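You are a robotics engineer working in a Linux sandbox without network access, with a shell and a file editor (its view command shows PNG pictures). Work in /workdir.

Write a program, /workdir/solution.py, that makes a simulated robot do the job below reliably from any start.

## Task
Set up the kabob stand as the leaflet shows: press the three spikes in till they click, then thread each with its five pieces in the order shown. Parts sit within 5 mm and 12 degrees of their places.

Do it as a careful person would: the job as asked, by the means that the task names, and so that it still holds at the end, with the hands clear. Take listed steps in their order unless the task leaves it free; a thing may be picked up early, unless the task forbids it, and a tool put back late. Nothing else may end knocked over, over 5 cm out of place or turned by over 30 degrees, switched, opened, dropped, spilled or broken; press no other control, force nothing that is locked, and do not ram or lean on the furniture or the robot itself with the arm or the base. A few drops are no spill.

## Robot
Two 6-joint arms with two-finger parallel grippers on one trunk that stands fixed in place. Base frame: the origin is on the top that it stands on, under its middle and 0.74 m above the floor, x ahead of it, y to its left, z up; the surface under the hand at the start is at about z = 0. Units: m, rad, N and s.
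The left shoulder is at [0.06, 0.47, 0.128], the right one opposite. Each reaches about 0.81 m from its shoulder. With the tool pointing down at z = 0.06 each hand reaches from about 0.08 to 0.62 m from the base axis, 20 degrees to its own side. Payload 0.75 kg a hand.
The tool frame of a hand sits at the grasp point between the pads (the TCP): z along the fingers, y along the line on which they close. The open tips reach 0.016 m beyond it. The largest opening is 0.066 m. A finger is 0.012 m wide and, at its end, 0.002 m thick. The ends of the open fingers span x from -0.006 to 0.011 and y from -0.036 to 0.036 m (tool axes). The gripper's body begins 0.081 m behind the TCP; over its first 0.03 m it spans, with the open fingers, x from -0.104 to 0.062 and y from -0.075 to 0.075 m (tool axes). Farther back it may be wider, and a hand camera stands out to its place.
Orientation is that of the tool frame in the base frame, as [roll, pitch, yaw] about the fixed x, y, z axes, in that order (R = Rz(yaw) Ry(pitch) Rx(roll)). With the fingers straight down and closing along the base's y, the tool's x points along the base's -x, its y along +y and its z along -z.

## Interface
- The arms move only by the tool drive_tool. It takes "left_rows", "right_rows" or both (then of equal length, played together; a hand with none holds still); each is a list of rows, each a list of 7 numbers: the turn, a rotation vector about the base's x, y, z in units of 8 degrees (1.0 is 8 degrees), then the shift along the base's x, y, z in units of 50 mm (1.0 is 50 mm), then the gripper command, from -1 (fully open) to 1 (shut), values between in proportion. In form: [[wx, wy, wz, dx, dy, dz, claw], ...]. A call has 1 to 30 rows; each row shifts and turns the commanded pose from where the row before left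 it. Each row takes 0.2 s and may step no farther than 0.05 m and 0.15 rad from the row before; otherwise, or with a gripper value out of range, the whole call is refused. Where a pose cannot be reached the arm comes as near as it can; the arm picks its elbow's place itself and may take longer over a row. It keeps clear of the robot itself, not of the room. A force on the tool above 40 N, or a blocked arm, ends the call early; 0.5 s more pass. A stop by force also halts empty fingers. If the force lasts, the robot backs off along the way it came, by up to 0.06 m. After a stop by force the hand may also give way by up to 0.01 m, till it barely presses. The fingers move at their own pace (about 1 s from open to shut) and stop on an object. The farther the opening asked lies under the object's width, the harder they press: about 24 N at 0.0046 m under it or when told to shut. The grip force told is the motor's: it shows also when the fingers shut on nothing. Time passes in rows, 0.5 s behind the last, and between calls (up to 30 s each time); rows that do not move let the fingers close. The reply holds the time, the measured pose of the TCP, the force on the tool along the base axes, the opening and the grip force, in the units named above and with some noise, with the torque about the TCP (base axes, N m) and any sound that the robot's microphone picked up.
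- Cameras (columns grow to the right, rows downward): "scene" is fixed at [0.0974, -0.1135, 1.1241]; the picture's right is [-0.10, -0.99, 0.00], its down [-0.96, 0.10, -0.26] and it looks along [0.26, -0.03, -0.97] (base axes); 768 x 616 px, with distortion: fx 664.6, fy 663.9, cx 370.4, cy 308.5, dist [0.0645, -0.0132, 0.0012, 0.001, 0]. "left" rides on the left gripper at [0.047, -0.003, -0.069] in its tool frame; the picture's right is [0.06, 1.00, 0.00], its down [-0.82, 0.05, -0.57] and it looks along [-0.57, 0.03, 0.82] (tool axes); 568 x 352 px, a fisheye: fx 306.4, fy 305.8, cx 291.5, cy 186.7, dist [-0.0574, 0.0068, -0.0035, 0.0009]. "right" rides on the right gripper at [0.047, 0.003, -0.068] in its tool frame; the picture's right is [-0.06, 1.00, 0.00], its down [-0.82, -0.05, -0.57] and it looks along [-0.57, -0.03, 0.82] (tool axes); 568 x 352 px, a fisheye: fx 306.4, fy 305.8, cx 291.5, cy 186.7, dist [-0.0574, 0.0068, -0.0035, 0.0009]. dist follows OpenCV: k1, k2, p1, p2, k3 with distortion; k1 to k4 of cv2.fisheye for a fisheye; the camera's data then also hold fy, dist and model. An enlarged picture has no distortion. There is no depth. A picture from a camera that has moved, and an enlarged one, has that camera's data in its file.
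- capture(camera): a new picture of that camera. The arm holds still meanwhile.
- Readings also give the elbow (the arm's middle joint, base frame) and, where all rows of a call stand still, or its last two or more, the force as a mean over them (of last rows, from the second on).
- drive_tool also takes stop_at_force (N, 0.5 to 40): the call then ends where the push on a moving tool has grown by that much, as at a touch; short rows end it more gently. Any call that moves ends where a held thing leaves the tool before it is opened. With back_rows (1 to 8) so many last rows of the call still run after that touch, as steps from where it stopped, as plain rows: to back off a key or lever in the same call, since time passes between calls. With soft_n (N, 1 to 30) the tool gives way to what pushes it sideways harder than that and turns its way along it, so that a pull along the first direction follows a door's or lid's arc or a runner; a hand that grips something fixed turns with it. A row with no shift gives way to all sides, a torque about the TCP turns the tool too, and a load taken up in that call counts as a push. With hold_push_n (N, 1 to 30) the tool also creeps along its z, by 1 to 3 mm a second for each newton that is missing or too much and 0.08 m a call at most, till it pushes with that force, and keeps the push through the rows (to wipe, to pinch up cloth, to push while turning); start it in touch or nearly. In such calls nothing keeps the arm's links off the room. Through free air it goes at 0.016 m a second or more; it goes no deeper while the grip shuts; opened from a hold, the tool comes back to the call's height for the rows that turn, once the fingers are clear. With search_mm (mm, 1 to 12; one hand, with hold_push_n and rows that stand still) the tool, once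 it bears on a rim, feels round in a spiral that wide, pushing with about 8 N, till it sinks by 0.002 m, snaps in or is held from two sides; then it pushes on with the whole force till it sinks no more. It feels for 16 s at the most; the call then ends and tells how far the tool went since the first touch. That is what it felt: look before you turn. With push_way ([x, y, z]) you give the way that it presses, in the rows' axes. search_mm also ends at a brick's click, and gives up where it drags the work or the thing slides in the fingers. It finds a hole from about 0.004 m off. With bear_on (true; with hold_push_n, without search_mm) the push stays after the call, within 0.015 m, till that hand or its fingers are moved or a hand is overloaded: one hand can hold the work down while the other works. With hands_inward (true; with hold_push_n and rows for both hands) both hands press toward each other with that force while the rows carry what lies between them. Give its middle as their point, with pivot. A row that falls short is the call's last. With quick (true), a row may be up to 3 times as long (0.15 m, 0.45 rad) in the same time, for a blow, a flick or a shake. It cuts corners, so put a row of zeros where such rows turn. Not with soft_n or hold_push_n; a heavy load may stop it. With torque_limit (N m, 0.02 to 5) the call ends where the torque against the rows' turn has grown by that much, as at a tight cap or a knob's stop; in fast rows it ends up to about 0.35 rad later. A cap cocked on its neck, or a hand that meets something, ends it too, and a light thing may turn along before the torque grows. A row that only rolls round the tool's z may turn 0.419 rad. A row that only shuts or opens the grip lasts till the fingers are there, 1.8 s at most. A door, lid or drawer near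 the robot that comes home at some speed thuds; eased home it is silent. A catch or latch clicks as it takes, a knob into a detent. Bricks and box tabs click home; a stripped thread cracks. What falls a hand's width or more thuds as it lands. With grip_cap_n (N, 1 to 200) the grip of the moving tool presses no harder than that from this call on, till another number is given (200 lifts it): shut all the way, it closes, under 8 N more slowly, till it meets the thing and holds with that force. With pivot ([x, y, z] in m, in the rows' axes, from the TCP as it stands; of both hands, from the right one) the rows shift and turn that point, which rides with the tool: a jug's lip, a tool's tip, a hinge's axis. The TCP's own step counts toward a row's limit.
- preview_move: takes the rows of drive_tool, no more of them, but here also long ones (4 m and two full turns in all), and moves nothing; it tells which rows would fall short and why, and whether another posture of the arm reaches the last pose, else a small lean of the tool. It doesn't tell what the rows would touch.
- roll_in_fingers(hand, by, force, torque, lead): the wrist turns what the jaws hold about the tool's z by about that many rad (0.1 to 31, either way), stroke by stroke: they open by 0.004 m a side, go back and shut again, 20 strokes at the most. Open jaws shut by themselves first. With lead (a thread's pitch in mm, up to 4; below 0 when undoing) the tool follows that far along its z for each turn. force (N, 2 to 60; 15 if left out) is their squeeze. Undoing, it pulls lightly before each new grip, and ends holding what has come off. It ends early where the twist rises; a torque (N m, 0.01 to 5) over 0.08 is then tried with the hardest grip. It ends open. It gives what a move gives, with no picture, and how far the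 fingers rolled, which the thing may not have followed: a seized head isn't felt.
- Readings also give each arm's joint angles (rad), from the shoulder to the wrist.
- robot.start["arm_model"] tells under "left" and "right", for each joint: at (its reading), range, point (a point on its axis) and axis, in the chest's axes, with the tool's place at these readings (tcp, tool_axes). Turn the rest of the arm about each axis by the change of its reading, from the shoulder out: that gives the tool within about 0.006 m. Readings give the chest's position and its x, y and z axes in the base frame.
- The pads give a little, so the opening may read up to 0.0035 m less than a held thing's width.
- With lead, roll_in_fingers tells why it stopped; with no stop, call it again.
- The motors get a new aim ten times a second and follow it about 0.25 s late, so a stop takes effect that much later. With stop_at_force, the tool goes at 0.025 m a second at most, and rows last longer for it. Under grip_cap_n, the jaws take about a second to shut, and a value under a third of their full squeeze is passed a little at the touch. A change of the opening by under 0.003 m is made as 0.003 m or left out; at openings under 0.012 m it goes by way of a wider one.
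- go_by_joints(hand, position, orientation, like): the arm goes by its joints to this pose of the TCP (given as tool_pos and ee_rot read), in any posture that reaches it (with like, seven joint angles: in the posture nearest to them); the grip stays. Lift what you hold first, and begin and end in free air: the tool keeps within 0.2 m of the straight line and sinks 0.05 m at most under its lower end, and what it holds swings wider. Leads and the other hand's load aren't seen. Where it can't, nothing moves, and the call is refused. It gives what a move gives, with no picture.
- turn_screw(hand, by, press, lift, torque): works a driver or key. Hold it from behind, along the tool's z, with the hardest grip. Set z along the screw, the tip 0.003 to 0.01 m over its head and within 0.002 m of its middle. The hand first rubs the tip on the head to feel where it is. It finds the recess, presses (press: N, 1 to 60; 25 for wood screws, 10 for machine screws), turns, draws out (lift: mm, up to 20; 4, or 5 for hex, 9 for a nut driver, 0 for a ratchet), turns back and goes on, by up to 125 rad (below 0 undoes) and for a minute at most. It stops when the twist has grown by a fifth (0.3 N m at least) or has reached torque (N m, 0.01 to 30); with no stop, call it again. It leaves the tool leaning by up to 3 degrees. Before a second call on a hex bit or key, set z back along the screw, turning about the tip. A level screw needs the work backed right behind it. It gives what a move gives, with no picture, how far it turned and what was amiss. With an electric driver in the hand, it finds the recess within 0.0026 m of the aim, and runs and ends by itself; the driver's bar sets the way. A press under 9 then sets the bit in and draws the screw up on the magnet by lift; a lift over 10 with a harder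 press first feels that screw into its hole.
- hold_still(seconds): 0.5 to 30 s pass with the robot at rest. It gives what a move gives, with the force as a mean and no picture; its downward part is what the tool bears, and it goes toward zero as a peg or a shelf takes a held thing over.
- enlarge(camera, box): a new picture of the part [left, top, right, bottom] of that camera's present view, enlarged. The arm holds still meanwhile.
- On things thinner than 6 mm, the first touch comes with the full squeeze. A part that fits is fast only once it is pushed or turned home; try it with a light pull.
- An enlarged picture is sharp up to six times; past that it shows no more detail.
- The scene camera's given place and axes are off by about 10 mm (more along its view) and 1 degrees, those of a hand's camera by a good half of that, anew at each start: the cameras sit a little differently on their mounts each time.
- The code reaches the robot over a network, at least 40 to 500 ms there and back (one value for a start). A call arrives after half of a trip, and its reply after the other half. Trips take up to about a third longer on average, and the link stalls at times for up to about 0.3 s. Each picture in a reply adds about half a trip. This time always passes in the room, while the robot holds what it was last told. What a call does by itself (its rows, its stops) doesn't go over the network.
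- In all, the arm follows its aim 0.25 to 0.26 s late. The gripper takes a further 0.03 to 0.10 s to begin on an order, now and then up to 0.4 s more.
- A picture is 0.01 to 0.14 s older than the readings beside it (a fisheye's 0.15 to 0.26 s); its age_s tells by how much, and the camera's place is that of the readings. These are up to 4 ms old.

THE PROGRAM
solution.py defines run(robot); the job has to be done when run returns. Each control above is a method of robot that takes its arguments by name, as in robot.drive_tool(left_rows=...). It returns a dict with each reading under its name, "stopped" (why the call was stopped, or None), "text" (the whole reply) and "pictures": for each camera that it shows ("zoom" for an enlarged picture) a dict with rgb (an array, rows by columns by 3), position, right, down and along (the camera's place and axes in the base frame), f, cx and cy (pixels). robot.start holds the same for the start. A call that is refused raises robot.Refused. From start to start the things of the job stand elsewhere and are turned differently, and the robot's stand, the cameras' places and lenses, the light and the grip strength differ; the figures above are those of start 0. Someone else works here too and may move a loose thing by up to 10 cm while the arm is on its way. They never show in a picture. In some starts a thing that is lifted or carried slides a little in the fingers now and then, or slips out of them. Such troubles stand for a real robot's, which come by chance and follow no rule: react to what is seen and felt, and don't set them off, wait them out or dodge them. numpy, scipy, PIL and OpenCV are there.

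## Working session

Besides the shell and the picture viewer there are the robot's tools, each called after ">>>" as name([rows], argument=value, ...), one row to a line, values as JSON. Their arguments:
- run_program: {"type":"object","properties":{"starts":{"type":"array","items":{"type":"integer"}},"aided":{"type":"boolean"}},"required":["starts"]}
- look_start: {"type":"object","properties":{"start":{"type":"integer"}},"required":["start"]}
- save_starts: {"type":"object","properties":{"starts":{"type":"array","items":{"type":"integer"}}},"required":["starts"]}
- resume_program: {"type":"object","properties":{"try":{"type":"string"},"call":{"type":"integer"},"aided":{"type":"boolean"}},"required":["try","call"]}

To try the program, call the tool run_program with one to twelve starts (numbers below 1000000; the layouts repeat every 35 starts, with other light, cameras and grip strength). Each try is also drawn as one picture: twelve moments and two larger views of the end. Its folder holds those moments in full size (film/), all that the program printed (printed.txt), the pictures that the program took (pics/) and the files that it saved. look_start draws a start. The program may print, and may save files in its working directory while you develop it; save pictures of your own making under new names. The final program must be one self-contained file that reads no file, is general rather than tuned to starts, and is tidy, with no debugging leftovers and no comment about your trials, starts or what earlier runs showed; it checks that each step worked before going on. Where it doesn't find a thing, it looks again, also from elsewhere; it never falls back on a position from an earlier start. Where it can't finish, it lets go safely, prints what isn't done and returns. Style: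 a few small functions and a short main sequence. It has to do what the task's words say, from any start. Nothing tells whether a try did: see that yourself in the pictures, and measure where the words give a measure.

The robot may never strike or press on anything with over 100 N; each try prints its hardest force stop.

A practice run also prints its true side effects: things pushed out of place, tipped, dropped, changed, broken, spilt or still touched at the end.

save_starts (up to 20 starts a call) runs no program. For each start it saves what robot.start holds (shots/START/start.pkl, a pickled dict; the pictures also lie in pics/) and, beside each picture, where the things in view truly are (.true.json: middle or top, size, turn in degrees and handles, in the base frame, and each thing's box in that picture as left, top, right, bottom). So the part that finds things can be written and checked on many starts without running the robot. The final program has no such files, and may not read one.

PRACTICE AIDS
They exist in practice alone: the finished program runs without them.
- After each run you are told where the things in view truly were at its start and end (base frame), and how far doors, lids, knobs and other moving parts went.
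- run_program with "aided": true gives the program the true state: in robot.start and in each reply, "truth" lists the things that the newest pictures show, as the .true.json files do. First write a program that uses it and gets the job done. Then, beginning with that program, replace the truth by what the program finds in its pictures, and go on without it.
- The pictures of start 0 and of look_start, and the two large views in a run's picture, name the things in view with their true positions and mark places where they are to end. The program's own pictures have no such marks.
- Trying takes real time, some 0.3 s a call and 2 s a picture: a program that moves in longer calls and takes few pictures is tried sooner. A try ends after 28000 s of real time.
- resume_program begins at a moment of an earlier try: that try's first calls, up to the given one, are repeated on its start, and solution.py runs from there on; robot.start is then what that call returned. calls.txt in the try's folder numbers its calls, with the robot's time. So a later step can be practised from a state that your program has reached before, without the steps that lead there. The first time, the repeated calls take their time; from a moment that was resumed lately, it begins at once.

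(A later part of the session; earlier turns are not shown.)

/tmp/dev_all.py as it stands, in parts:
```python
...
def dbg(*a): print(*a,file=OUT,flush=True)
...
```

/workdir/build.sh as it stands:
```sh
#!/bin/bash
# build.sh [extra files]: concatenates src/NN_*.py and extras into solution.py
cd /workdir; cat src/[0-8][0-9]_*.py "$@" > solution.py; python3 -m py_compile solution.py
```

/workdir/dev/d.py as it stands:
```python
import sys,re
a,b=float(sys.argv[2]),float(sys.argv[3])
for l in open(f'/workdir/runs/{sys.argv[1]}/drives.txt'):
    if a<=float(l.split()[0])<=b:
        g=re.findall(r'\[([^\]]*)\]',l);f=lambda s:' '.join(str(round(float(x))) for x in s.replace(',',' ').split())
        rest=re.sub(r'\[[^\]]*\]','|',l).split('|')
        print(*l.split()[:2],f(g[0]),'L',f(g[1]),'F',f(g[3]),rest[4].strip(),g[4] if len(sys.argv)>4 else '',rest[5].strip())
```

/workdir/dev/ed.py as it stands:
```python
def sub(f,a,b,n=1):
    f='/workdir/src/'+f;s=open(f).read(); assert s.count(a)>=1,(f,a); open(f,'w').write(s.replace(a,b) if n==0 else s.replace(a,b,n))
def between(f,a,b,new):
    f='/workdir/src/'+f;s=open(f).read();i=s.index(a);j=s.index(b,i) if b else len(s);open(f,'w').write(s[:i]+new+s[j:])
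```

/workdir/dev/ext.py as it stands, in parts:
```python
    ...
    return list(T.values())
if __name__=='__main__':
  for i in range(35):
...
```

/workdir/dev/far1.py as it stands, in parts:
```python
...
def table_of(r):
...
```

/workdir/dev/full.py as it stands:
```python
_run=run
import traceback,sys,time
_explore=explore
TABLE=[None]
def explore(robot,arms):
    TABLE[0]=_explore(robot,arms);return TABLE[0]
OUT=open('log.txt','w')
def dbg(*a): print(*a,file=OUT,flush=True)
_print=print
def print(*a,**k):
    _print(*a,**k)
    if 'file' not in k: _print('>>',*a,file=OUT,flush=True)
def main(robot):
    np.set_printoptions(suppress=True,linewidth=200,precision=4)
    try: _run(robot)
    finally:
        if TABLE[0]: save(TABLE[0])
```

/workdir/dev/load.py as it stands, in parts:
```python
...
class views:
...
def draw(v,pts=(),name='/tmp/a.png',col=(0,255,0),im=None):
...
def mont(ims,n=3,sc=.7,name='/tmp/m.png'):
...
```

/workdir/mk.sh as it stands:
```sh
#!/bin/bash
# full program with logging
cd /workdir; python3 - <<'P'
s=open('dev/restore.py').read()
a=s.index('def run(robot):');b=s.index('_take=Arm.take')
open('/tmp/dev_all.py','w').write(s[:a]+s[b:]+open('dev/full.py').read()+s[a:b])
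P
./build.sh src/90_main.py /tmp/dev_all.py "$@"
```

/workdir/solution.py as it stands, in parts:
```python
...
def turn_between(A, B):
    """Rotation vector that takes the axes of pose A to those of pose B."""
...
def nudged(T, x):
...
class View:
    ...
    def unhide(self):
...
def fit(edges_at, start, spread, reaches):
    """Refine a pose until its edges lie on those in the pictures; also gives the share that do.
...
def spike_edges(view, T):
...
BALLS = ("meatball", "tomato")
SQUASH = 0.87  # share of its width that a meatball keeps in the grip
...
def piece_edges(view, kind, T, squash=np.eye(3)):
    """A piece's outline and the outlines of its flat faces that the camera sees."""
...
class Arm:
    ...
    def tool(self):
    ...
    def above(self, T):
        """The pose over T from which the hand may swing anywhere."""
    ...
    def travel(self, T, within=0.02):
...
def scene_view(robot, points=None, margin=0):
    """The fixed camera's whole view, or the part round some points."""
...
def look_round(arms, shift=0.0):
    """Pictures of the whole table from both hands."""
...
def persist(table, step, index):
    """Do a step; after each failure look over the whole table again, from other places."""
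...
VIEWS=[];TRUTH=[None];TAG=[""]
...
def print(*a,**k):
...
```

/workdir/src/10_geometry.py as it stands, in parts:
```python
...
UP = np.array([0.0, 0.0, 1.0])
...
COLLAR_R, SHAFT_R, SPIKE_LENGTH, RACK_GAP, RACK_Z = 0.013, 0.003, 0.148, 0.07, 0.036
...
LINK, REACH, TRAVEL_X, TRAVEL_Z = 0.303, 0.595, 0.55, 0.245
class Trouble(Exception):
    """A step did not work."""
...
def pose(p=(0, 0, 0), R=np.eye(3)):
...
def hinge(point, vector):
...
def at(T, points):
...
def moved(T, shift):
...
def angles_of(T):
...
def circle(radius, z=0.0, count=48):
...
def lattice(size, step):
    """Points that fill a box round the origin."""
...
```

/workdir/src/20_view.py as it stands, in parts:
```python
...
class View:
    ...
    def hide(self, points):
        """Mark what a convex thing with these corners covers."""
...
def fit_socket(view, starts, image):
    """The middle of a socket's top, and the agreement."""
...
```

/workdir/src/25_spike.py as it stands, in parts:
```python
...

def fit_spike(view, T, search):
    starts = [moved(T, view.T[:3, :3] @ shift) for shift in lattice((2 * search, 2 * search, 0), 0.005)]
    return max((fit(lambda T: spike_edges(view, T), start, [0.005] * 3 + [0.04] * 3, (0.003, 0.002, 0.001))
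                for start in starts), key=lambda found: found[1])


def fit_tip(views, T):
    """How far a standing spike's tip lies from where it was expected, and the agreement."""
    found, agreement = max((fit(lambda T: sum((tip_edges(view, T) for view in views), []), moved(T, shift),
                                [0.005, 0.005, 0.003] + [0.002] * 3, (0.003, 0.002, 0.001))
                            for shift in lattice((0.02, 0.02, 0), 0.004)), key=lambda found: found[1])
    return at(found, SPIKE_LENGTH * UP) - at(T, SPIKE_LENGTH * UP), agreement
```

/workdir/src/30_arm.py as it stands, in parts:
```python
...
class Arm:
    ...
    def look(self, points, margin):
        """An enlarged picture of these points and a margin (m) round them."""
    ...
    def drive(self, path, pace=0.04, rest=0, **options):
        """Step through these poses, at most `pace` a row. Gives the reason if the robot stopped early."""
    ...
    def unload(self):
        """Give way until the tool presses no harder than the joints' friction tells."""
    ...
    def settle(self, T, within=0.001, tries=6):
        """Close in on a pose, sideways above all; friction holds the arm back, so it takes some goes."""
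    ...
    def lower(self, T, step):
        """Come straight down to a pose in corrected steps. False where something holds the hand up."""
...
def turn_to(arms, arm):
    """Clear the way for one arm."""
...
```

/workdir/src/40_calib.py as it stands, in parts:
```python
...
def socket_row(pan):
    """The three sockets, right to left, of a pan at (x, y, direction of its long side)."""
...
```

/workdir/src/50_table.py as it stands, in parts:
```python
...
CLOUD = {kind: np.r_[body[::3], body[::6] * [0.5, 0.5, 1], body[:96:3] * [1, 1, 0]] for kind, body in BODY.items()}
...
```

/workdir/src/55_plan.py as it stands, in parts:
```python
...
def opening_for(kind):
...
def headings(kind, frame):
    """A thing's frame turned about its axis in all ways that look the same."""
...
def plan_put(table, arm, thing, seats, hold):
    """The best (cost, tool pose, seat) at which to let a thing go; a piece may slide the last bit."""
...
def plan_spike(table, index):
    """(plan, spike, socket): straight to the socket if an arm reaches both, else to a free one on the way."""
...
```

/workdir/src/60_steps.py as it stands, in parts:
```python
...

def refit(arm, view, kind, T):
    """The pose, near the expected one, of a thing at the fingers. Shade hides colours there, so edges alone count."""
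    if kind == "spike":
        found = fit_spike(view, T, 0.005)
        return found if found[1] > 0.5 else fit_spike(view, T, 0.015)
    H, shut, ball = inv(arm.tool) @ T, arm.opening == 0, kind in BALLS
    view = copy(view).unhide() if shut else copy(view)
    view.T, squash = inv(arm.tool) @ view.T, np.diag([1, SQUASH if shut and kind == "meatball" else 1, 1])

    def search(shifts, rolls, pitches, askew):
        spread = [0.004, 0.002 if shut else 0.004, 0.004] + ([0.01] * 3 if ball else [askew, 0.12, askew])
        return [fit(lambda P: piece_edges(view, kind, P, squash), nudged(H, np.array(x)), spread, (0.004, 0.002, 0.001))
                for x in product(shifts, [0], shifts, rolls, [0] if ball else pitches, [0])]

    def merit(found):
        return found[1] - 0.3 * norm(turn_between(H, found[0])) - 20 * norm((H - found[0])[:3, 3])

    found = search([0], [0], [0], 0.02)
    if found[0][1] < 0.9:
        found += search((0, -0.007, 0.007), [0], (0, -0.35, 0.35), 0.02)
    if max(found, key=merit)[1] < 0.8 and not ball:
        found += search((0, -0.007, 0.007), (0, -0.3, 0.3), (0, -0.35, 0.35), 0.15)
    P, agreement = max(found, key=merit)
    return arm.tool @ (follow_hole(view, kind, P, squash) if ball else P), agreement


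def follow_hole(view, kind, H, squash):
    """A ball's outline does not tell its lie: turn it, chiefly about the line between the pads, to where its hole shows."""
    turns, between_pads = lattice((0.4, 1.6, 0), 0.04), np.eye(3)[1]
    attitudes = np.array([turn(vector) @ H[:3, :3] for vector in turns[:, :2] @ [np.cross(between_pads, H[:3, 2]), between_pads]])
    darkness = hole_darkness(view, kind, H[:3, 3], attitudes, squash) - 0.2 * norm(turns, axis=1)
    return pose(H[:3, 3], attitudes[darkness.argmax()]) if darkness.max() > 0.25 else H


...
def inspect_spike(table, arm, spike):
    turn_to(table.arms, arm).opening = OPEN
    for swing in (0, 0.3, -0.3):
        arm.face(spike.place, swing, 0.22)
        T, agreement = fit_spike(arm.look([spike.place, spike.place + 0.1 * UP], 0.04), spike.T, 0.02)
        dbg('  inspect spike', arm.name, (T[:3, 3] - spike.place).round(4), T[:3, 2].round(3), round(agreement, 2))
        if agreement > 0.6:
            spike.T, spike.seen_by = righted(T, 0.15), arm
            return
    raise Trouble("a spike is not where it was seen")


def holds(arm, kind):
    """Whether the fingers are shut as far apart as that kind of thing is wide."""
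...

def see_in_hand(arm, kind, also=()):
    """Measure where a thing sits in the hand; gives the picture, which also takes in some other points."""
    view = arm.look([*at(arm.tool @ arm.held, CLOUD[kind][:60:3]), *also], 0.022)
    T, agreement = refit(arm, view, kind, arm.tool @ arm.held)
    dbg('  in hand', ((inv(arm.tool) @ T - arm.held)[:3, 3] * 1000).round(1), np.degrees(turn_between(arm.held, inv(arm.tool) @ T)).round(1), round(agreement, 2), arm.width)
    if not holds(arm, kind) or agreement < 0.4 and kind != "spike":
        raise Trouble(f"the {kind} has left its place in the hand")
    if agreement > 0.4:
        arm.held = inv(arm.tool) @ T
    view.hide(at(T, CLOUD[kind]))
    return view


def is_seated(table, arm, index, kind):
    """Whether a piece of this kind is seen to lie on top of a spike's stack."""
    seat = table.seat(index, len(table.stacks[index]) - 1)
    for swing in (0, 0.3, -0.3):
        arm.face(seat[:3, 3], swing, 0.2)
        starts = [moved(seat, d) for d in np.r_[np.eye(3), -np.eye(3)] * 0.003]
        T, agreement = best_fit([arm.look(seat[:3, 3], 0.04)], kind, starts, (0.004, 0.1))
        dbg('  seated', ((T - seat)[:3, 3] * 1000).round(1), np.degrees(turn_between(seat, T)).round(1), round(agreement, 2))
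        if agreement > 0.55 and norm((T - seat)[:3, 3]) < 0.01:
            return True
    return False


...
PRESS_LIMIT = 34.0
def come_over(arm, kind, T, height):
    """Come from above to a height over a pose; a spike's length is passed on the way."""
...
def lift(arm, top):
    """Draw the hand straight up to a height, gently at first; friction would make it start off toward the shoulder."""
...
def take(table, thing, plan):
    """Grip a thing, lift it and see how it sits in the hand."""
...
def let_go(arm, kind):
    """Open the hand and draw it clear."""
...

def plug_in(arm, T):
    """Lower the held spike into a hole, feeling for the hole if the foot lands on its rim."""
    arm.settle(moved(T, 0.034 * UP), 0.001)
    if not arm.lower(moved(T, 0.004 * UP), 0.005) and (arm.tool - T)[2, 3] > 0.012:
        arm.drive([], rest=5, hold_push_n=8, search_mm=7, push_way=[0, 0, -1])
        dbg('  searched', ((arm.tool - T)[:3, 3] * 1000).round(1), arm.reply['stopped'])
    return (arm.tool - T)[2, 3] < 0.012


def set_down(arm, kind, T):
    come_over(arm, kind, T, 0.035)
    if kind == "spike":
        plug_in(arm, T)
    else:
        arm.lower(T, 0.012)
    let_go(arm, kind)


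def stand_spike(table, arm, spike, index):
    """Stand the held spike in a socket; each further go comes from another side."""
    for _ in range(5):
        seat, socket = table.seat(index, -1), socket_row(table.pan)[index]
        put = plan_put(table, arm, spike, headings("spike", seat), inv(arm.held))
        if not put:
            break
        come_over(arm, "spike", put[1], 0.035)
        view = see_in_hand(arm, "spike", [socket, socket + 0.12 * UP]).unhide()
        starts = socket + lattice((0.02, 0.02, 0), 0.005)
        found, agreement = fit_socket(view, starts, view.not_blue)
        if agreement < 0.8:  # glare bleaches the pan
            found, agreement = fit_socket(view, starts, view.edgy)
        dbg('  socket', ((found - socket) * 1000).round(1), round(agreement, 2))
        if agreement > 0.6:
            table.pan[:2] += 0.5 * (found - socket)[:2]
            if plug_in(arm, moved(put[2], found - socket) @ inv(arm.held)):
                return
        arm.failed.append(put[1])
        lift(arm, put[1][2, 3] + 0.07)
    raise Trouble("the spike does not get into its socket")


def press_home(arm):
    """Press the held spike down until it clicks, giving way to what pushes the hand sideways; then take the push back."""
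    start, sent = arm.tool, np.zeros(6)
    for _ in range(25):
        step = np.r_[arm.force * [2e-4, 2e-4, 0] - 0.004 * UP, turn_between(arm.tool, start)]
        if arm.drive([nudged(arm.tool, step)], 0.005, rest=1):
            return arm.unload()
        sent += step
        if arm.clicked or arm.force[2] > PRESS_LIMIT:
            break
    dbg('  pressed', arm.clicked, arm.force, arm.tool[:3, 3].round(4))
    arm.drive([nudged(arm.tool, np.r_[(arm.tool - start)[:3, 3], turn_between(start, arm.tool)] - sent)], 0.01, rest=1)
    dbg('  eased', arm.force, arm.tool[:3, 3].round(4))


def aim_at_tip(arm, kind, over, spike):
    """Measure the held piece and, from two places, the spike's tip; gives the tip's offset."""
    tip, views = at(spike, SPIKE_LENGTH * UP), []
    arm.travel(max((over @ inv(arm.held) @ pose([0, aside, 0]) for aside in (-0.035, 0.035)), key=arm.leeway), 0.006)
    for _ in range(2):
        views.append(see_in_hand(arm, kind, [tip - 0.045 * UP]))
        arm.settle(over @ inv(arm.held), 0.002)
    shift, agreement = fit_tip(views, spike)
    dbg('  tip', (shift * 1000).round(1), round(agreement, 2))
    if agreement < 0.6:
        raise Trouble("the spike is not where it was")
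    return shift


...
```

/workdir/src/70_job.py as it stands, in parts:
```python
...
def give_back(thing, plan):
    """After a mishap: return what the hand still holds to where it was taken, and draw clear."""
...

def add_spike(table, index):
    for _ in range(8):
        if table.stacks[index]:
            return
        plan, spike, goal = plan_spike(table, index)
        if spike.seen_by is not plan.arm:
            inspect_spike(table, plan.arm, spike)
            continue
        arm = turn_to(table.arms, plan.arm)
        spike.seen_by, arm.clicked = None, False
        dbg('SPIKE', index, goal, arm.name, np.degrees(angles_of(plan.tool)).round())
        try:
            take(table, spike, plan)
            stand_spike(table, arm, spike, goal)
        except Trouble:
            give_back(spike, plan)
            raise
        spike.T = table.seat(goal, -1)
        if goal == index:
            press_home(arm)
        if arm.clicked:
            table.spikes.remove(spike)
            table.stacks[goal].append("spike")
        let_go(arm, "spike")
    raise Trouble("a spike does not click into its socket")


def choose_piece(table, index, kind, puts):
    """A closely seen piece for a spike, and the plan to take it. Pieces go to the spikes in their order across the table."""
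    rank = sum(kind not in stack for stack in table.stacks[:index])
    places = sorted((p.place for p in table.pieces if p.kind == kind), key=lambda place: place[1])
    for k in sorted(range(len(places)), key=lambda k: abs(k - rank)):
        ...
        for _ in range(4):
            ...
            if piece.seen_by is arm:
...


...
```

```bash
cd /workdir && cat > /tmp/e.py <<'EOF'
import sys; sys.path.insert(0,'dev')
from ed import *
between('60_steps.py','def refit(arm, view, kind, T):','def follow_hole(','''def refit(arm, view, kind, T):
    """The pose, near the expected one, of a thing at the fingers. Shade hides colours there, so edges alone count."""
    H, shut, ball, spike = inv(arm.tool) @ T, arm.opening == 0, kind in BALLS, kind == "spike"
    view = copy(view).unhide() if shut and not spike else copy(view)
    view.T, squash = inv(arm.tool) @ view.T, np.diag([1, SQUASH if shut and kind == "meatball" else 1, 1])

    def edges(P):
        return spike_edges(view, P) if spike else piece_edges(view, kind, P, squash)

    def search(shifts, rolls, pitches, askew):
        spread = [0.004, 0.002 if shut else 0.004, 0.004] + ([0.01] * 3 if ball else [askew, 0.04 if spike else 0.12, askew])
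        return [fit(edges, nudged(H, np.array(x)), spread, (0.004, 0.002, 0.001))
                for x in product(shifts, [0] if shut else (0, -0.005, 0.005)[:3 if spike else 1], shifts, rolls, [0] if ball or spike else pitches, [0])]

    def merit(found):
        return found[1] - 0.3 * norm(turn_between(H, found[0])) - 20 * norm((H - found[0])[:3, 3])

    found = search([0], [0], [0], 0.02)
    if found[0][1] < 0.9:
        found += search((0, -0.007, 0.007), [0], (0, -0.35, 0.35), 0.02)
    if max(found, key=merit)[1] < 0.8 and not ball and not spike:
        found += search((0, -0.007, 0.007), (0, -0.3, 0.3), (0, -0.35, 0.35), 0.15)
    P, agreement = max(found, key=merit)
    return arm.tool @ (follow_hole(view, kind, P, squash) if ball else P), agreement


''')
EOF
python3 /tmp/e.py; ./mk.sh; cat > dev/sp2.py <<'EOF'
import sys;sys.path.insert(0,'dev')
from load import *
from solution import *
import os,re
class A: pass
def holds_():
    for run in sorted(glob.glob('runs/029*')+glob.glob('runs/031*')+glob.glob('runs/032*')):
        run=run[5:];V=views(run);H=None;last=-9;grp=[]
        for i,d in enumerate(V.D):
            if d.get('tag') and d['tag'][0]=='spike':
                if i!=last+1:
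                    if grp: yield run,H,grp
                    H=d['tag'][1];grp=[]
                grp.append((i,V[i]));last=i
        if grp: yield run,H,grp
if __name__=='__main__':
  for run,H,grp in holds_():
    s=f'{run[2:3]}/{run[9:]} {grp[0][0]}:'
    for i,v in grp[:5]:
        a=A();a.tool=v.tool;a.opening=0
        P,ag=refit(a,v,'spike',a.tool@H);P=inv(a.tool)@P;e=(P-H)[:3,3]*1000;w=np.degrees(turn_between(H,P))
        s+=f' |{e[0]:.1f},{e[1]:.1f},{e[2]:.1f} {w[1]:.0f}° {ag*100:.0f}'
    print(re.sub(r'-0\b(?!\.)','0',s))
EOF
python3 dev/sp2.py
```

```text
9/1071 50: |-1.2,0.1,1.2 -1° 66 |-0.7,0.6,0.0 -1° 69 |-0.4,0.6,-2.1 -1° 62 |-0.4,0.5,-1.6 -1° 55 |-1.1,0.4,-0.3 0° 49
9/1071 73: |-0.5,0.4,-0.2 -1° 61 |-0.6,0.0,-0.9 -1° 66
9/1075 50: |-0.3,-0.2,0.2 0° 64 |0.4,-0.1,-1.3 -1° 60 |0.5,-0.8,-1.3 -1° 63 |-0.2,-0.3,-1.0 -1° 60 |-0.2,-1.2,-1.5 -1° 58
9/1075 74: |-0.4,-0.1,-0.4 -1° 76 |-0.7,-0.0,0.3 -2° 79
9/1075 78: |-0.1,-0.4,-0.0 -1° 72 |0.8,-0.2,0.5 -2° 73 |-0.0,-0.3,-1.8 -1° 66 |-0.0,-0.9,-1.3 -1° 53 |0.2,-0.3,-1.1 -1° 56
9/1079 50: |-0.3,0.5,-0.3 -1° 68 |-0.2,1.0,-1.0 -1° 65 |-0.6,0.0,-0.6 -2° 70
9/1079 55: |-0.1,-0.4,0.3 0° 66 |-0.6,-0.8,1.2 -1° 79 |-0.1,-0.7,-1.8 -1° 55
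9/1079 76: |-1.0,0.7,-0.6 -1° 86 |-0.9,-0.1,-0.7 -1° 89
9/1081 50: |-0.0,0.8,-0.3 0° 68 |0.2,1.4,-0.5 0° 77 |0.3,-0.3,-0.5 -1° 61 |-1.1,1.2,0.3 1° 67
9/1081 56: |-0.6,-0.1,0.3 -1° 71 |0.3,-0.8,-0.5 -1° 77
9/1081 60: |-0.4,0.1,-0.1 -1° 79 |0.3,-0.6,-0.6 0° 79 |-0.1,-0.6,-0.5 -1° 78 |-0.1,-0.1,-1.7 -2° 69 |-1.1,-1.5,0.7 -2° 64
1/1106 50: |-0.4,-0.3,0.3 0° 69 |0.8,0.9,-2.4 0° 80
1/1106 54: |-0.1,-0.4,0.1 0° 67 |0.1,0.8,1.1 -1° 71
1/1106 58: |-0.8,-0.3,0.5 0° 59 |0.3,0.3,-0.8 0° 60
1/1114 50: |-0.2,0.1,-0.1 0° 66 |0.4,-0.3,0.2 -1° 67
1/1114 54: |-0.5,0.1,0.1 0° 76 |0.2,-0.2,-0.5 0° 78
1/1114 58: |-0.1,0.2,0.1 -1° 77 |-0.3,0.1,0.2 -1° 82
2/1110 50: |-0.5,-0.1,-0.2 0° 61 |-0.2,0.5,-0.7 0° 61
2/1110 54: |-0.4,-0.5,-0.3 0° 72 |-0.1,0.8,0.3 -1° 83
2/1110 58: |-0.3,-0.6,-0.5 -2° 76 |-0.1,-0.0,-0.7 -2° 84
2/1111 50: |-0.9,0.3,-0.4 0° 56 |-0.5,0.6,-1.1 0° 58
2/1111 54: |-0.9,0.0,-0.9 -1° 80 |-1.3,-0.0,-0.5 -1° 76 |-1.2,-0.1,-1.7 -1° 87 |-1.4,0.2,-0.3 -1° 82 |-1.8,0.2,0.7 -1° 78
2/1111 78: |-0.5,-0.1,-0.0 0° 82 |0.0,-0.5,-0.3 0° 81
2/1112 50: |-0.5,-0.2,0.4 -1° 73 |-0.8,-0.0,0.0 0° 67
2/1112 54: |0.0,-0.2,0.2 0° 80 |-1.1,0.5,2.3 -1° 63
2/1112 58: |-0.4,-0.0,-0.0 0° 59 |-0.9,0.1,0.1 -1° 70
2/1116 50: |-0.5,-1.0,-0.4 0° 79 |-0.2,-1.3,-0.4 0° 78
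2/1116 54: |6.1,-1.4,-1.4 0° 29 |6.9,-2.6,-5.7 0° 44 |5.4,1.1,6.1 0° 45 |-0.9,1.6,7.2 0° 43
2/1119 50: |-0.4,1.1,0.0 0° 86 |1.4,1.7,0.9 0° 92
2/1119 55: |-0.3,0.2,-0.2 0° 62 |0.2,-0.8,-1.0 0° 78
2/1119 58: |-0.6,-0.8,0.0 -1° 71 |0.2,-1.1,4.0 -1° 64
2/1124 50: |2.5,0.1,2.1 0° 79 |3.2,0.8,4.5 -1° 79
2/1124 54: |-0.0,-0.3,-0.7 0° 76 |0.2,-0.2,-0.7 -1° 82
2/1124 58: |-0.6,0.4,-0.4 0° 70 |-1.8,-0.0,-0.1 -1° 67
```

```bash
cd /workdir && cat > /tmp/t.py <<'EOF'
import sys;sys.path.insert(0,'dev')
from sp2 import *
V=views('032_start1116');H=V.D[54]['tag'][1];print(H.round(3));ims=[]
for i in (54,55,57):
    v=V[i];T=v.tool@H
    pts=np.r_[circle(COLLAR_R,0,24),circle(COLLAR_R,-.003,24),np.outer(np.linspace(-.02,.14,30),UP)]
    ims.append(draw(v,at(T,pts),None))
    a=A();a.tool=v.tool;a.opening=0
    best=max((fit(lambda T:spike_edges(v,T),moved(T,v.tool[:3,:3]@s),[.005]*3+[.04]*3,(.003,.002,.001)) for s in lattice((.04,0,.05),.005)),key=lambda f:f[1])
    print(i,((inv(v.tool)@best[0]-H)[:3,3]*1000).round(1),np.degrees(turn_between(H,inv(v.tool)@best[0])).round(1),best[1])
    draw(v,at(best[0],pts),None,(0,0,255),ims[-1])
mont(ims,3,.75)
EOF
python3 /tmp/t.py; python3 dev/d.py 032_start1116 322 336 | cut -c1-120
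```

```text
[[-0.696 -0.002 -0.718  0.012]
 [-0.002  1.    -0.001  0.   ]
 [ 0.718  0.    -0.696  0.018]
 [ 0.     0.     0.     1.   ]]
54 [19.9  0.9 16.9] [ 0.4  0.1 -0.4] 0.9058868055758269
55 [19.8  0.9 17.8] [-0.  -1.1  0. ] 0.9470877129098644
57 [19.2  0.8  9. ] [-0.3  0.7  0.3] 0.80969816
322.9 l 440 251 90 L 0 F 0 0 1 0.0244 0.1  
323.8 l 440 251 85 L 0 F 1 0 3 0.0244 0.0  
325.0 l 440 251 85 L 0 F 0 0 2 0.0244 0.1  
326.4 l 438 252 72 L 0 F 1 0 2 0.0244 0.0  
327.3 l 439 252 63 L 0 F 0 0 2 0.0244 0.1  
328.2 l 438 252 58 L 0 F 0 -1 1 0.0244 0.0  
329.9 l 438 252 58 L 0 F 0 0 2 0.0048 29.9  
330.8 l 437 253 59 L 0 F 2 -2 -5 0.0048 29.9  
331.8 l 438 252 88 L 0 F -1 -1 -4 0.0048 30.5  
332.9 l 439 251 124 L 0 F 0 -1 -3 0.0048 30.4  
334.1 l 439 252 126 L 0 F 0 -1 -3 0.0048 30.1  
```

View /tmp/m.png

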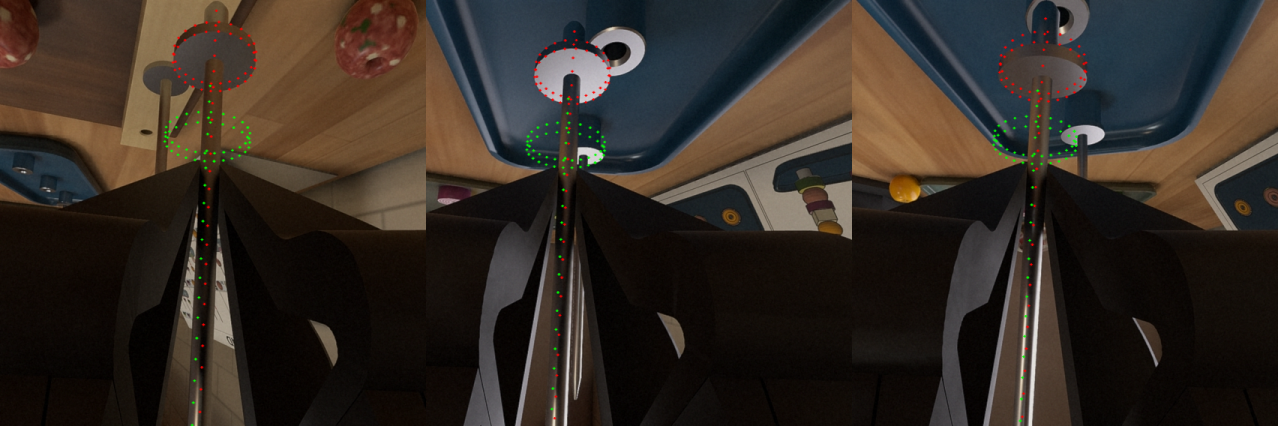

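```bash
cd /workdir && cat > /tmp/e.py <<'EOF'
import sys; sys.path.insert(0,'dev')
from ed import *
between('25_spike.py','def fit_spike(view, T, search):','def fit_tip(','''def fit_spike(view, T, starts):
    """The pose of a spike that was expected at T, and the agreement."""
    found = [fit(lambda P: spike_edges(view, P), start, [0.005] * 3 + [0.04] * 3, (0.003, 0.002, 0.001)) for start in starts]
    return max(found, key=lambda f: f[1] - 3 * norm((f[0] - T)[:3, 3]))


def find_spike(view, T, search):
    """The pose of a standing spike, which may lean, within some distance of T, and the agreement."""
    shifts = lattice((2 * search, 2 * search, 0), 0.005) @ view.T[:3, :3].T
    found = fit_spike(view, T, [moved(T, shift) for shift in shifts])
    if found[1] < 0.6:
        found = fit_spike(view, T, [nudged(T, np.r_[shift, lean]) for shift in shifts for lean in circle(0.12, 0, 6)])
    return found


''')
between('60_steps.py','def refit(arm, view, kind, T):','def follow_hole(','''def refit_spike(arm, view, T):
    """The pose of a spike at the fingers. Once gripped, it can only slide along its shaft and swing between the pads."""
    if arm.opening:
        return find_spike(view, T, 0.01)
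    swings = [hinge(arm.tool[:3, 3], angle * arm.tool[:3, 1]) for angle in (0, -0.15, 0.15)]
    return fit_spike(view, T, [swing @ T @ pose(slide * UP) for swing in swings for slide in np.arange(-0.05, 0.03, 0.005)])


def refit(arm, view, kind, T):
    """The pose, near the expected one, of a thing at the fingers. Shade hides colours there, so edges alone count."""
    if kind == "spike":
        return refit_spike(arm, view, T)
    H, shut, ball = inv(arm.tool) @ T, arm.opening == 0, kind in BALLS
    view = copy(view).unhide() if shut else copy(view)
    view.T, squash = inv(arm.tool) @ view.T, np.diag([1, SQUASH if shut and kind == "meatball" else 1, 1])

    def search(shifts, rolls, pitches, askew):
        spread = [0.004, 0.002 if shut else 0.004, 0.004] + ([0.01] * 3 if ball else [askew, 0.12, askew])
        return [fit(lambda P: piece_edges(view, kind, P, squash), nudged(H, np.array(x)), spread, (0.004, 0.002, 0.001))
                for x in product(shifts, [0], shifts, rolls, [0] if ball else pitches, [0])]

    def merit(found):
        return found[1] - 0.3 * norm(turn_between(H, found[0])) - 20 * norm((H - found[0])[:3, 3])

    found = search([0], [0], [0], 0.02)
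    if found[0][1] < 0.9:
        found += search((0, -0.007, 0.007), [0], (0, -0.35, 0.35), 0.02)
    if max(found, key=merit)[1] < 0.8 and not ball:
        found += search((0, -0.007, 0.007), (0, -0.3, 0.3), (0, -0.35, 0.35), 0.15)
    P, agreement = max(found, key=merit)
    return arm.tool @ (follow_hole(view, kind, P, squash) if ball else P), agreement


''')
sub('60_steps.py','fit_spike(arm.look([spike.place, spike.place + 0.1 * UP], 0.04), spike.T, 0.02)','find_spike(arm.look([spike.place, spike.place + 0.1 * UP], 0.04), spike.T, 0.02)')
EOF
python3 /tmp/e.py; ./mk.sh; python3 dev/sp2.py | awk 'NR>11' | cut -c1-150; cat > /tmp/t.py <<'EOF'
import sys;sys.path.insert(0,'dev')
from sp2 import *
from far1 import *
V=views('032_start1111');t=table_of('032_start1111');T=t.spikes[0].T
for i in (80,81,82):
    t0=time.time();P,a=find_spike(V[i],T,.02);print(i,(P-T)[:3,3],P[:3,2],a,time.time()-t0)
EOF
python3 /tmp/t.py
```

```text
1/1106 50: |-0.4,-0.3,0.3 0° 69 |0.1,0.8,-0.3 0° 79
1/1106 54: |-0.1,-0.4,0.1 0° 67 |1.0,0.7,-1.6 0° 66
1/1106 58: |-0.8,-0.3,0.5 0° 59 |0.3,0.3,-0.9 0° 61
1/1114 50: |-0.2,0.1,-0.1 0° 66 |0.8,-0.2,-1.1 0° 68
1/1114 54: |-0.5,0.1,0.1 0° 74 |0.2,-0.2,-0.6 0° 78
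1/1114 58: |-0.1,0.2,0.1 -1° 77 |-0.0,0.0,-0.7 0° 83
2/1110 50: |-0.5,-0.2,-0.2 0° 61 |-0.2,0.5,-0.7 0° 61
2/1110 54: |-0.4,-0.5,-0.3 0° 70 |0.5,0.8,-1.5 0° 83
2/1110 58: |-0.3,-0.6,-0.6 -2° 76 |-0.1,-0.0,-0.8 -2° 84
2/1111 50: |-0.9,0.3,-0.3 0° 56 |-0.5,0.6,-1.2 0° 58
2/1111 54: |-0.6,0.1,-2.6 -1° 80 |-1.1,0.1,-1.9 -1° 76 |-1.2,-0.1,-1.8 -1° 87 |-1.2,0.3,-1.9 -1° 83 |-1.5,0.4,-1.3 -1° 79
2/1111 78: |-0.5,-0.1,-0.0 0° 82 |0.1,-0.5,-0.4 0° 81
2/1112 50: |-0.5,-0.2,0.5 -1° 73 |-0.8,-0.0,0.0 0° 67
2/1112 54: |0.0,-0.2,0.2 0° 80 |0.0,0.4,-0.9 0° 64
2/1112 58: |-0.4,-0.0,-0.0 0° 59 |-0.9,0.1,0.1 -1° 70
2/1116 50: |-0.6,-1.0,-0.4 0° 79 |-0.2,-1.3,-0.4 0° 78
2/1116 54: |19.8,0.9,17.8 0° 89 |19.9,0.9,16.8 -1° 92 |17.6,0.9,13.6 1° 95 |18.2,0.9,7.2 10° 92
2/1119 50: |-0.4,1.1,0.1 0° 86 |1.4,1.7,0.9 0° 92
2/1119 55: |-0.3,0.3,-0.2 0° 62 |0.3,-0.9,-1.2 0° 77
2/1119 58: |-0.6,-0.8,0.0 -1° 71 |1.0,-1.1,2.2 -1° 64
2/1124 50: |2.4,0.1,2.5 0° 79 |4.1,0.8,1.9 0° 75
2/1124 54: |-0.0,-0.3,-0.8 0° 76 |0.2,-0.2,-0.7 -1° 82
2/1124 58: |-0.6,0.4,-0.4 0° 70 |-1.7,0.0,-0.4 0° 68
80 [-0.001 -0.009  0.01 ] [-0.118 -0.084  0.989] 0.42455884857454157 9.203191995620728
81 [0.005 0.    0.005] [ 0.002 -0.135  0.991] 0.3984261791178044 9.016930103302002
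82 [-0.001 -0.009  0.009] [-0.109 -0.069  0.992] 0.3989630867453182 8.690207719802856
```

```bash
cd /workdir && cat > /tmp/t.py <<'EOF'
import sys;sys.path.insert(0,'dev')
from sp2 import *
from far1 import *
V=views('032_start1111');t=table_of('032_start1111');T=t.spikes[0].T;ims=[]
pts=np.r_[circle(COLLAR_R,0,24),circle(COLLAR_R,-.003,24),np.outer(np.linspace(-.02,.14,30),UP)]
for i in (80,81,82):
    v=V[i];ims.append(draw(v,at(T,pts),None))
    P,a=fit_spike(v,T,[nudged(T,np.r_[s+[0,0,.012],l]) for s in lattice((.02,.02,0),.007) for l in np.r_[circle(.15,0,8),circle(.3,0,12)]]);print(i,(P-T)[:3,3],P[:3,2],a)
    draw(v,at(P,pts),None,(0,0,255),ims[-1])
mont(ims,3,.75)
EOF
python3 /tmp/t.py;  python3 dev/d.py 032_start1111 445 500 | cut -c1-120 | tail -22
```

```text
80 [-0.002 -0.009  0.012] [-0.257 -0.178  0.95 ] 0.6629926595422957
81 [-0.001 -0.01   0.012] [-0.266 -0.196  0.944] 0.8427578254982276
82 [-0.001 -0.009  0.013] [-0.175 -0.292  0.94 ] 0.8404953553126409
453.1 r 484 122 152 L 0 F 1 1 2 0.0047 33.9  
454.5 r 486 122 119 L 0 F 0 1 2 0.0047 32.8  
455.4 r 487 122 103 L 0 F 1 2 1 0.0047 32.7  
456.4 r 487 121 102 L 0 F 1 1 0 0.0047 33.3  
457.4 r 486 122 101 L 0 F 2 3 1 0.0047 32.8  
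458.3 r 486 122 100 L 0 F 1 1 2 0.0047 33.5  
459.3 r 488 120 93 L 0 F 0 -1 1 0.0047 33.0  
460.2 r 488 121 88 L 0 F -1 -1 3 0.0047 33.0  
461.2 r 487 124 88 L 0 F 1 0 4 0.0047 32.6  
462.2 r 488 124 88 L 0 F 0 0 7 0.0047 33.0  
463.6 r 487 123 88 L 0 F 1 0 7 0.0047 33.0  
464.9 r 486 122 88 L 0 F 0 -1 4 0.0047 33.1  
466.3 r 486 122 88 L 0 F 0 0 3 0.0047 33.0  
484.4 r 483 119 84 L 0 F 1 1 8 0.0047 33.3  the right tool went since the first touch:
485.6 r 486 114 73 L 0 F 0 2 4 0.0238 0.4  
486.6 r 486 112 74 L 0 F -4 -5 0 0.0238 0.1  
487.7 r 488 111 84 L 0 F 0 1 -4 0.0238 0.1  
489.1 r 490 118 135 L 0 F -1 1 -3 0.0238 0.2  
490.6 r 488 114 186 L 0 F 1 0 -3 0.0238 0.0  
491.9 r 486 114 249 L 0 F -6 -8 -3 0.0238 0.1  
497.9 r 253 -446 294 L 0 F 3 1 2 0.0238 0.0  
498.9 l 250 445 277 L 0 F 0 0 0 0.066 0.1  
```

View /tmp/m.png

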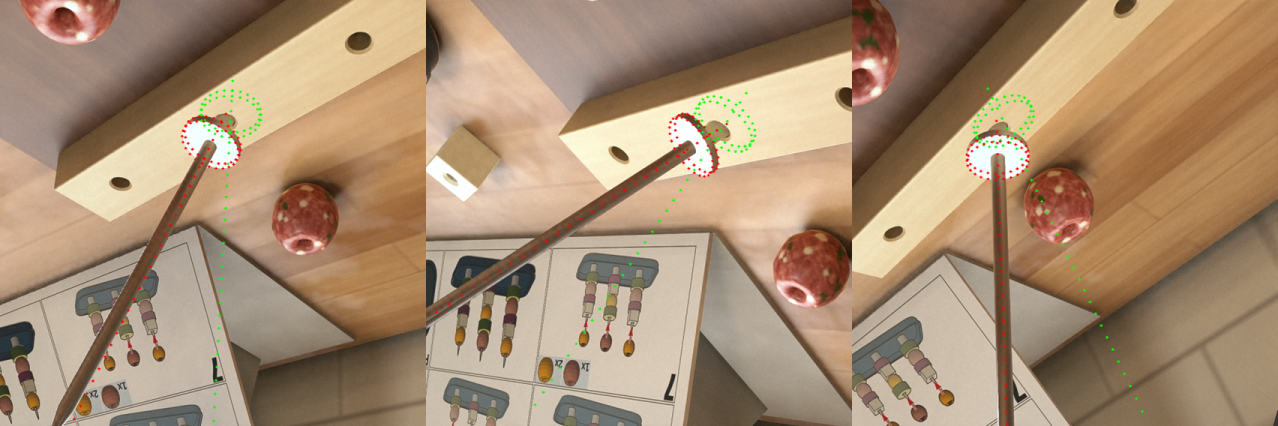

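```bash
cd /workdir && cat > /tmp/e.py <<'EOF'
import sys; sys.path.insert(0,'dev')
from ed import *
between('60_steps.py','def see_in_hand(','def is_seated(','''def see_in_hand(arm, kind, also=()):
    """Measure where a thing sits in the hand; gives the picture, which also takes in some other points."""
    points = np.outer([-0.04, 0.1], UP) if kind == "spike" else CLOUD[kind][:60:3]
    view = arm.look([*at(arm.tool @ arm.held, points), *also], 0.022)
    T, agreement = refit(arm, view, kind, arm.tool @ arm.held)
    dbg('  in hand', ((inv(arm.tool) @ T - arm.held)[:3, 3] * 1000).round(1), np.degrees(turn_between(arm.held, inv(arm.tool) @ T)).round(1), round(agreement, 2), arm.width)
    if not holds(arm, kind) or agreement < 0.4 and kind != "spike":
        raise Trouble(f"the {kind} has left its place in the hand")
    if agreement > (0.5 if kind == "spike" else 0.4):
        arm.held = inv(arm.tool) @ T
    view.hide(at(T, CLOUD[kind]))
    return view


''')
between('60_steps.py','def plug_in(','def aim_at_tip(','''def plug_in(arm, T):
    """Lower the held spike into a hole, feeling for the hole if the foot lands on its rim."""
    arm.settle(moved(T, 0.034 * UP), 0.001)
    if not arm.lower(moved(T, 0.004 * UP), 0.005) and (arm.tool - T)[2, 3] > 0.012:
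        arm.drive([], rest=5, hold_push_n=8, search_mm=7, push_way=[0, 0, -1])
        dbg('  searched', ((arm.tool - T)[:3, 3] * 1000).round(1), arm.reply['stopped'])
        arm.unload()
    return (arm.tool - T)[2, 3] < 0.012


def set_down(arm, kind, T):
    come_over(arm, kind, T, 0.035)
    if kind == "spike" and (T @ arm.held)[2, 2] > 0.7:
        plug_in(arm, T)
    else:
        arm.lower(T, 0.012)
    let_go(arm, kind)


def measure_seat(table, plan, spike, index):
    """Look at a socket with the empty hand, in the posture in which that is to bring the spike; gives the spike's seat."""
    arm, seat, socket = plan.arm, table.seat(index, -1), socket_row(table.pan)[index]
    put = plan_put(table, arm, spike, headings("spike", seat), inv(plan.frame) @ plan.tool)
    if not put or norm((spike.place - socket)[:2]) < 0.01:
        return seat
    arm.opening = opening_for("spike")
    come_over(arm, "spike", put[1], 0.008)
    view, starts = arm.look(socket, 0.04), socket + lattice((0.02, 0.02, 0), 0.005)
    lift(arm, TRAVEL_Z - 0.02)
    for image in (view.not_blue, view.edgy):  # glare may bleach the pan's blue
        found, agreement = fit_socket(view, starts, image)
        dbg('  socket', ((found - socket) * 1000).round(1), round(agreement, 2))
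        if agreement > 0.75:
            table.pan[:2] += 0.5 * (found - socket)[:2]
            return moved(seat, found - socket)
    arm.failed.append(put[1])
    raise Trouble("a socket is not where it was seen")


def press_home(arm):
    """Press the held spike down, giving way to what pushes the hand sideways, then take the push back; true if it clicked."""
    start, sent, arm.clicked = arm.tool, np.zeros(6), arm.clicked
    for _ in range(40):
        step = np.r_[arm.force * [2e-4, 2e-4, 0] - 0.004 * UP, turn_between(arm.tool, start)]
        if arm.drive([nudged(arm.tool, step)], 0.005, rest=1):
            arm.unload()
            return arm.clicked
        sent += step
        if arm.clicked or arm.force[2] > PRESS_LIMIT:
            break
    dbg('  pressed', arm.clicked, arm.force, arm.tool[:3, 3].round(4))
    arm.drive([nudged(arm.tool, np.r_[(arm.tool - start)[:3, 3], turn_between(start, arm.tool)] - sent)], 0.01, rest=1)
    return arm.clicked


def stand_spike(table, arm, spike, seat, for_good):
    """Stand the held spike in a socket and, if it is to stay, press it home; each further go comes from another side."""
    for _ in range(5):
        put = plan_put(table, arm, spike, headings("spike", seat), inv(arm.held))
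        if not put:
            break
        come_over(arm, "spike", put[1], 0.06)
        see_in_hand(arm, "spike")
        arm.clicked = False
        if plug_in(arm, put[2] @ inv(arm.held)) and (not for_good or press_home(arm)):
            return let_go(arm, "spike")
        arm.failed.append(put[1])
        lift(arm, put[1][2, 3] + 0.08)
        see_in_hand(arm, "spike")
    raise Trouble("the spike does not get into its socket")


''')
sub('60_steps.py','start, sent, arm.clicked = arm.tool, np.zeros(6), arm.clicked','start, sent = arm.tool, np.zeros(6)')
between('70_job.py','def add_spike(','def choose_piece(','''def add_spike(table, index):
    for _ in range(8):
        plan, spike, goal = plan_spike(table, index)
        if spike.seen_by is not plan.arm:
            inspect_spike(table, plan.arm, spike)
            continue
        arm, spike.seen_by = turn_to(table.arms, plan.arm), None
        dbg('SPIKE', index, goal, arm.name, np.degrees(angles_of(plan.tool)).round())
        seat = measure_seat(table, plan, spike, goal)
        try:
            take(table, spike, plan)
            stand_spike(table, arm, spike, seat, goal == index)
        except Trouble:
            give_back(spike, plan)
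            raise
        spike.T = seat
        if goal == index:
            table.spikes.remove(spike)
            return table.stacks[index].append("spike")
    raise Trouble("no spike gets to its socket")


''')
EOF
python3 /tmp/e.py; ./mk.sh; python3 dev/undef.py; cat src/40_calib.py src/27_leaflet.py | head -120
```

```text
undefined {}
unused ['st', 'restore_table']
# ---------------------------------------------------------------- calibration

# per view: swing round the shoulder, distance drawn back, height, turn about the line of sight
CALIBRATION_VIEWS = [(0, 0.14, 0.27, 0), (0.25, 0.1, 0.24, 0.8), (0.3, 0.22, 0.3, -0.5), (0, 0.24, 0.24, 0.6),
                     (-0.25, 0.22, 0.3, 0.6), (-0.22, 0.1, 0.24, -0.8), (0, 0.0, 0.29, -0.6), (0, 0.0, 0.235, 0.7)]
FINGER_CORNERS = np.array([[0.006, -0.0335, FINGER_END], [0.006, 0.0335, FINGER_END]])


def socket_row(pan):
    """The three sockets, right to left, of a pan at (x, y, direction of its long side)."""
    return np.r_[pan[:2], SOCKET_Z] + np.outer([-1, 0, 1], level(pan[2])) * SOCKET_GAP


def row_pose(row):
    return np.r_[row.mean(0)[:2], bearing(row[2] - row[0])]


def finger_corners(arm, views):
    """Pixels of the two finger ends: they stay dark while the background changes."""
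    light = cv2.GaussianBlur(np.sort([v.rgb.max(2) for v in views], 0)[-2], (0, 0), 1)
    views[0].T = arm.mount @ pose(arm.errors[6:9], turn(arm.errors[9:]))
    corners, (y, x) = [], np.indices(light.shape)
    for (u, v), inward in zip(views[0].pixels(FINGER_CORNERS), (1, -1)):
        near = np.hypot(x - u, y - v) < 0.016 * views[0].scale(FINGER_CORNERS[0])
        dark = near & (light < np.percentile(light[near], [5, 60]).mean())
        labels = cv2.connectedComponents(cv2.morphologyEx(np.uint8(dark), cv2.MORPH_OPEN, np.ones((3, 3))))[1]
        finger = labels == np.bincount(labels[(labels > 0) & (y > v) & (inward * (x - u) < 0)], minlength=1).argmax()
        ahead = np.where(finger, 0.7 * inward * x - y, -np.inf)
        best = ahead > ahead.max() - 1.5
        corners.append([x[best].mean(), y[best].mean()])
    return np.array(corners)


def solve_errors(arm, sights, fingers, pan, pan_spread):
    """Fit the arm's error model and the pan's place to the sockets and finger ends that were seen."""
    spread = np.r_[[0.015] * 3, [0.04] * 3, [0.006] * 3, [0.008] * 3, pan_spread]

    def misses(x):
        arm.errors, out = x[:12], [x / spread * 0.4]
        for view, index, q in sights:
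            view.T, socket = arm.true_camera(view.joints, view.told), socket_row(pan + x[12:])[index]
            out.append((view.pixels(socket) - q) / view.scale(socket) * 1000)
        for view, q in fingers:
            view.T = arm.mount @ pose(x[6:9], turn(x[9:12]))
            out.append((view.pixels(FINGER_CORNERS) - q).ravel() / view.scale(FINGER_CORNERS[0]) * 2000)
        return np.concatenate(out)

    best = least_squares(misses, np.r_[arm.errors, 0, 0, 0], loss="soft_l1", f_scale=0.5, x_scale=spread)
    return pan + best.x[12:], abs(misses(best.x)[15:])


def calibrate(arm, pan, pan_spread):
    """Look at the sockets from several sides to learn the arm's errors; gives the pan's mended place."""
    sights, backgrounds, middle, arm.offset = [], [], socket_row(pan)[1], np.zeros(3)
    for where in CALIBRATION_VIEWS:
        arm.face(middle, *where)
        backgrounds.append(arm.enlarge([110, 90, 470, 250]))
        view = arm.look(socket_row(pan), 0.04 if sights else 0.09)
        row, score = find_row([view], middle, 0.2, socket_score, SOCKET_GAP, 0.006 if sights else 0.02)
        for index, near in enumerate(row if score > 0.1 else []):
            socket, agreement = fit_socket(view, [near], view.not_blue)
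            if agreement > 0.7:
                sights.append((view, index, view.pixels(socket)))
        solve_errors(arm, sights, [], pan, pan_spread)
    pan, miss = solve_errors(arm, sights, [(backgrounds[0], finger_corners(arm, backgrounds))], pan, pan_spread)
    dbg(arm.name, len(sights), np.degrees(arm.errors[:6]).round(1), (arm.errors[6:9] * 1000).round(1), np.degrees(arm.errors[9:]).round(1), 'miss', np.percentile(miss[:-4], [50, 80, 100]).round(2), miss[-4:].round(2), pan.round(4))
    if len(sights) < 10 or np.median(miss) > 1:
        raise Trouble(f"the {arm.name} arm could not be calibrated on the pan's sockets")
    return pan


def scene_view(robot, points=None, margin=0):
    """The fixed camera's whole view, or the part round some points."""
    lens = robot.start["pictures"]["scene"]
    size = np.array(lens["rgb"].shape[1::-1])
    box = np.r_[0, 0, size]
    if points is not None:
        X = at(inv(camera_pose(lens)), np.reshape(points, (-1, 3)))
        q, pad = X[:, :2] / X[:, 2:] * lens["f"] + [lens["cx"], lens["cy"]], margin * lens["f"] / X[:, 2].mean()
        box = np.r_[np.clip(q.min(0) - pad, 0, size - 60), np.clip(q.max(0) + pad, 60, size)]
    return View(robot.enlarge(camera="scene", box=[float(b) for b in box])["pictures"]["zoom"], wood_colour(lens["rgb"]))




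def leaflet_points(place, across, up):
    """Points of the leaflet that stands at (x, y, turn), given along its foot and up its slope."""
    slope = level(place[2]) * np.sin(LEAFLET_LEAN) + UP * np.cos(LEAFLET_LEAN)
    return np.r_[place[:2], 0] + np.outer(across, level(place[2] + np.pi / 2)) + np.outer(up, slope)


def find_leaflet(views, pan):
    """The place at which the leaflet's outline has paper inside it and none outside."""
    s, half = np.linspace(-1, 1, 9), LEAFLET_SIZE[0] / 2
    up = (s + 1.1) * 0.35 * LEAFLET_SIZE[1]
    borders = [(np.r_[s * (half - 0.02), [half + d] * 9, [-half - d] * 9], np.r_[[-d] * 9, up, up]) for d in (-0.006, 0.008)]
    paper = [likeness(view.hue, "paper") for view in views]
    places = grid(np.r_[pan[0] + 0.2, pan[1], 0], 0.25, 0.005)[20:80].reshape(-1, 1, 3)
    best = (-1, None)
    for angle in np.radians(np.arange(-15, 16, 3)):
        inner, outer = (places + leaflet_points([0, 0, angle], *border) for border in borders)
        score = sum(((sample(image, view.pixels(inner)) - sample(image, view.pixels(outer)))
                     * view.shows(inner) * view.shows(outer)).mean(1) for view, image in zip(views, paper))
        best = max(best, (score.max(), np.r_[places[score.argmax(), 0, :2], angle]), key=lambda b: b[0])
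    return best[1]
```

```bash
cd /workdir && cat > dev/exp9.py <<'EOF'
def build(table):
    rack = np.mean([spike.place for spike in table.spikes], 0)
    order=np.argsort(-norm(socket_row(table.pan) - rack, axis=1))
    for index in order[:2]:
        persist(table, add_spike, index)
    index=order[2]
    plan, spike, goal = plan_spike(table, index)
    inspect_spike(table, plan.arm, spike);plan, spike, goal = plan_spike(table, index)
    arm=turn_to(table.arms, plan.arm)
    seat = measure_seat(table, plan, spike, goal)
    take(table, spike, plan)
    mode=int(abs(table.pan[1])*1e4)%3
    if mode==1: arm.travel(arm.above(moved(plan.tool,(seat[:3,3]-spike.place)*[.5,.5,0])))
    if mode==2: come_over(arm,'spike',plan_put(table, arm, spike, headings("spike", seat), inv(arm.held))[1],.1)
    dbg('DROP',mode,arm.name,arm.tool[:3,3],arm.reply['t'],len(VIEWS))
    let_go(arm,'spike')
    look_round(table.arms)
    turn_to(table.arms,None)
    scene_view(arm.robot)
EOF
./mk.sh dev/exp9.py; grep -n "^def build\|^def run\|^_run" solution.py
```

```text
1507:def build(table):
1515:def run(robot):
1574:_run=run
1591:def run(robot):
1594:def build(table):
```

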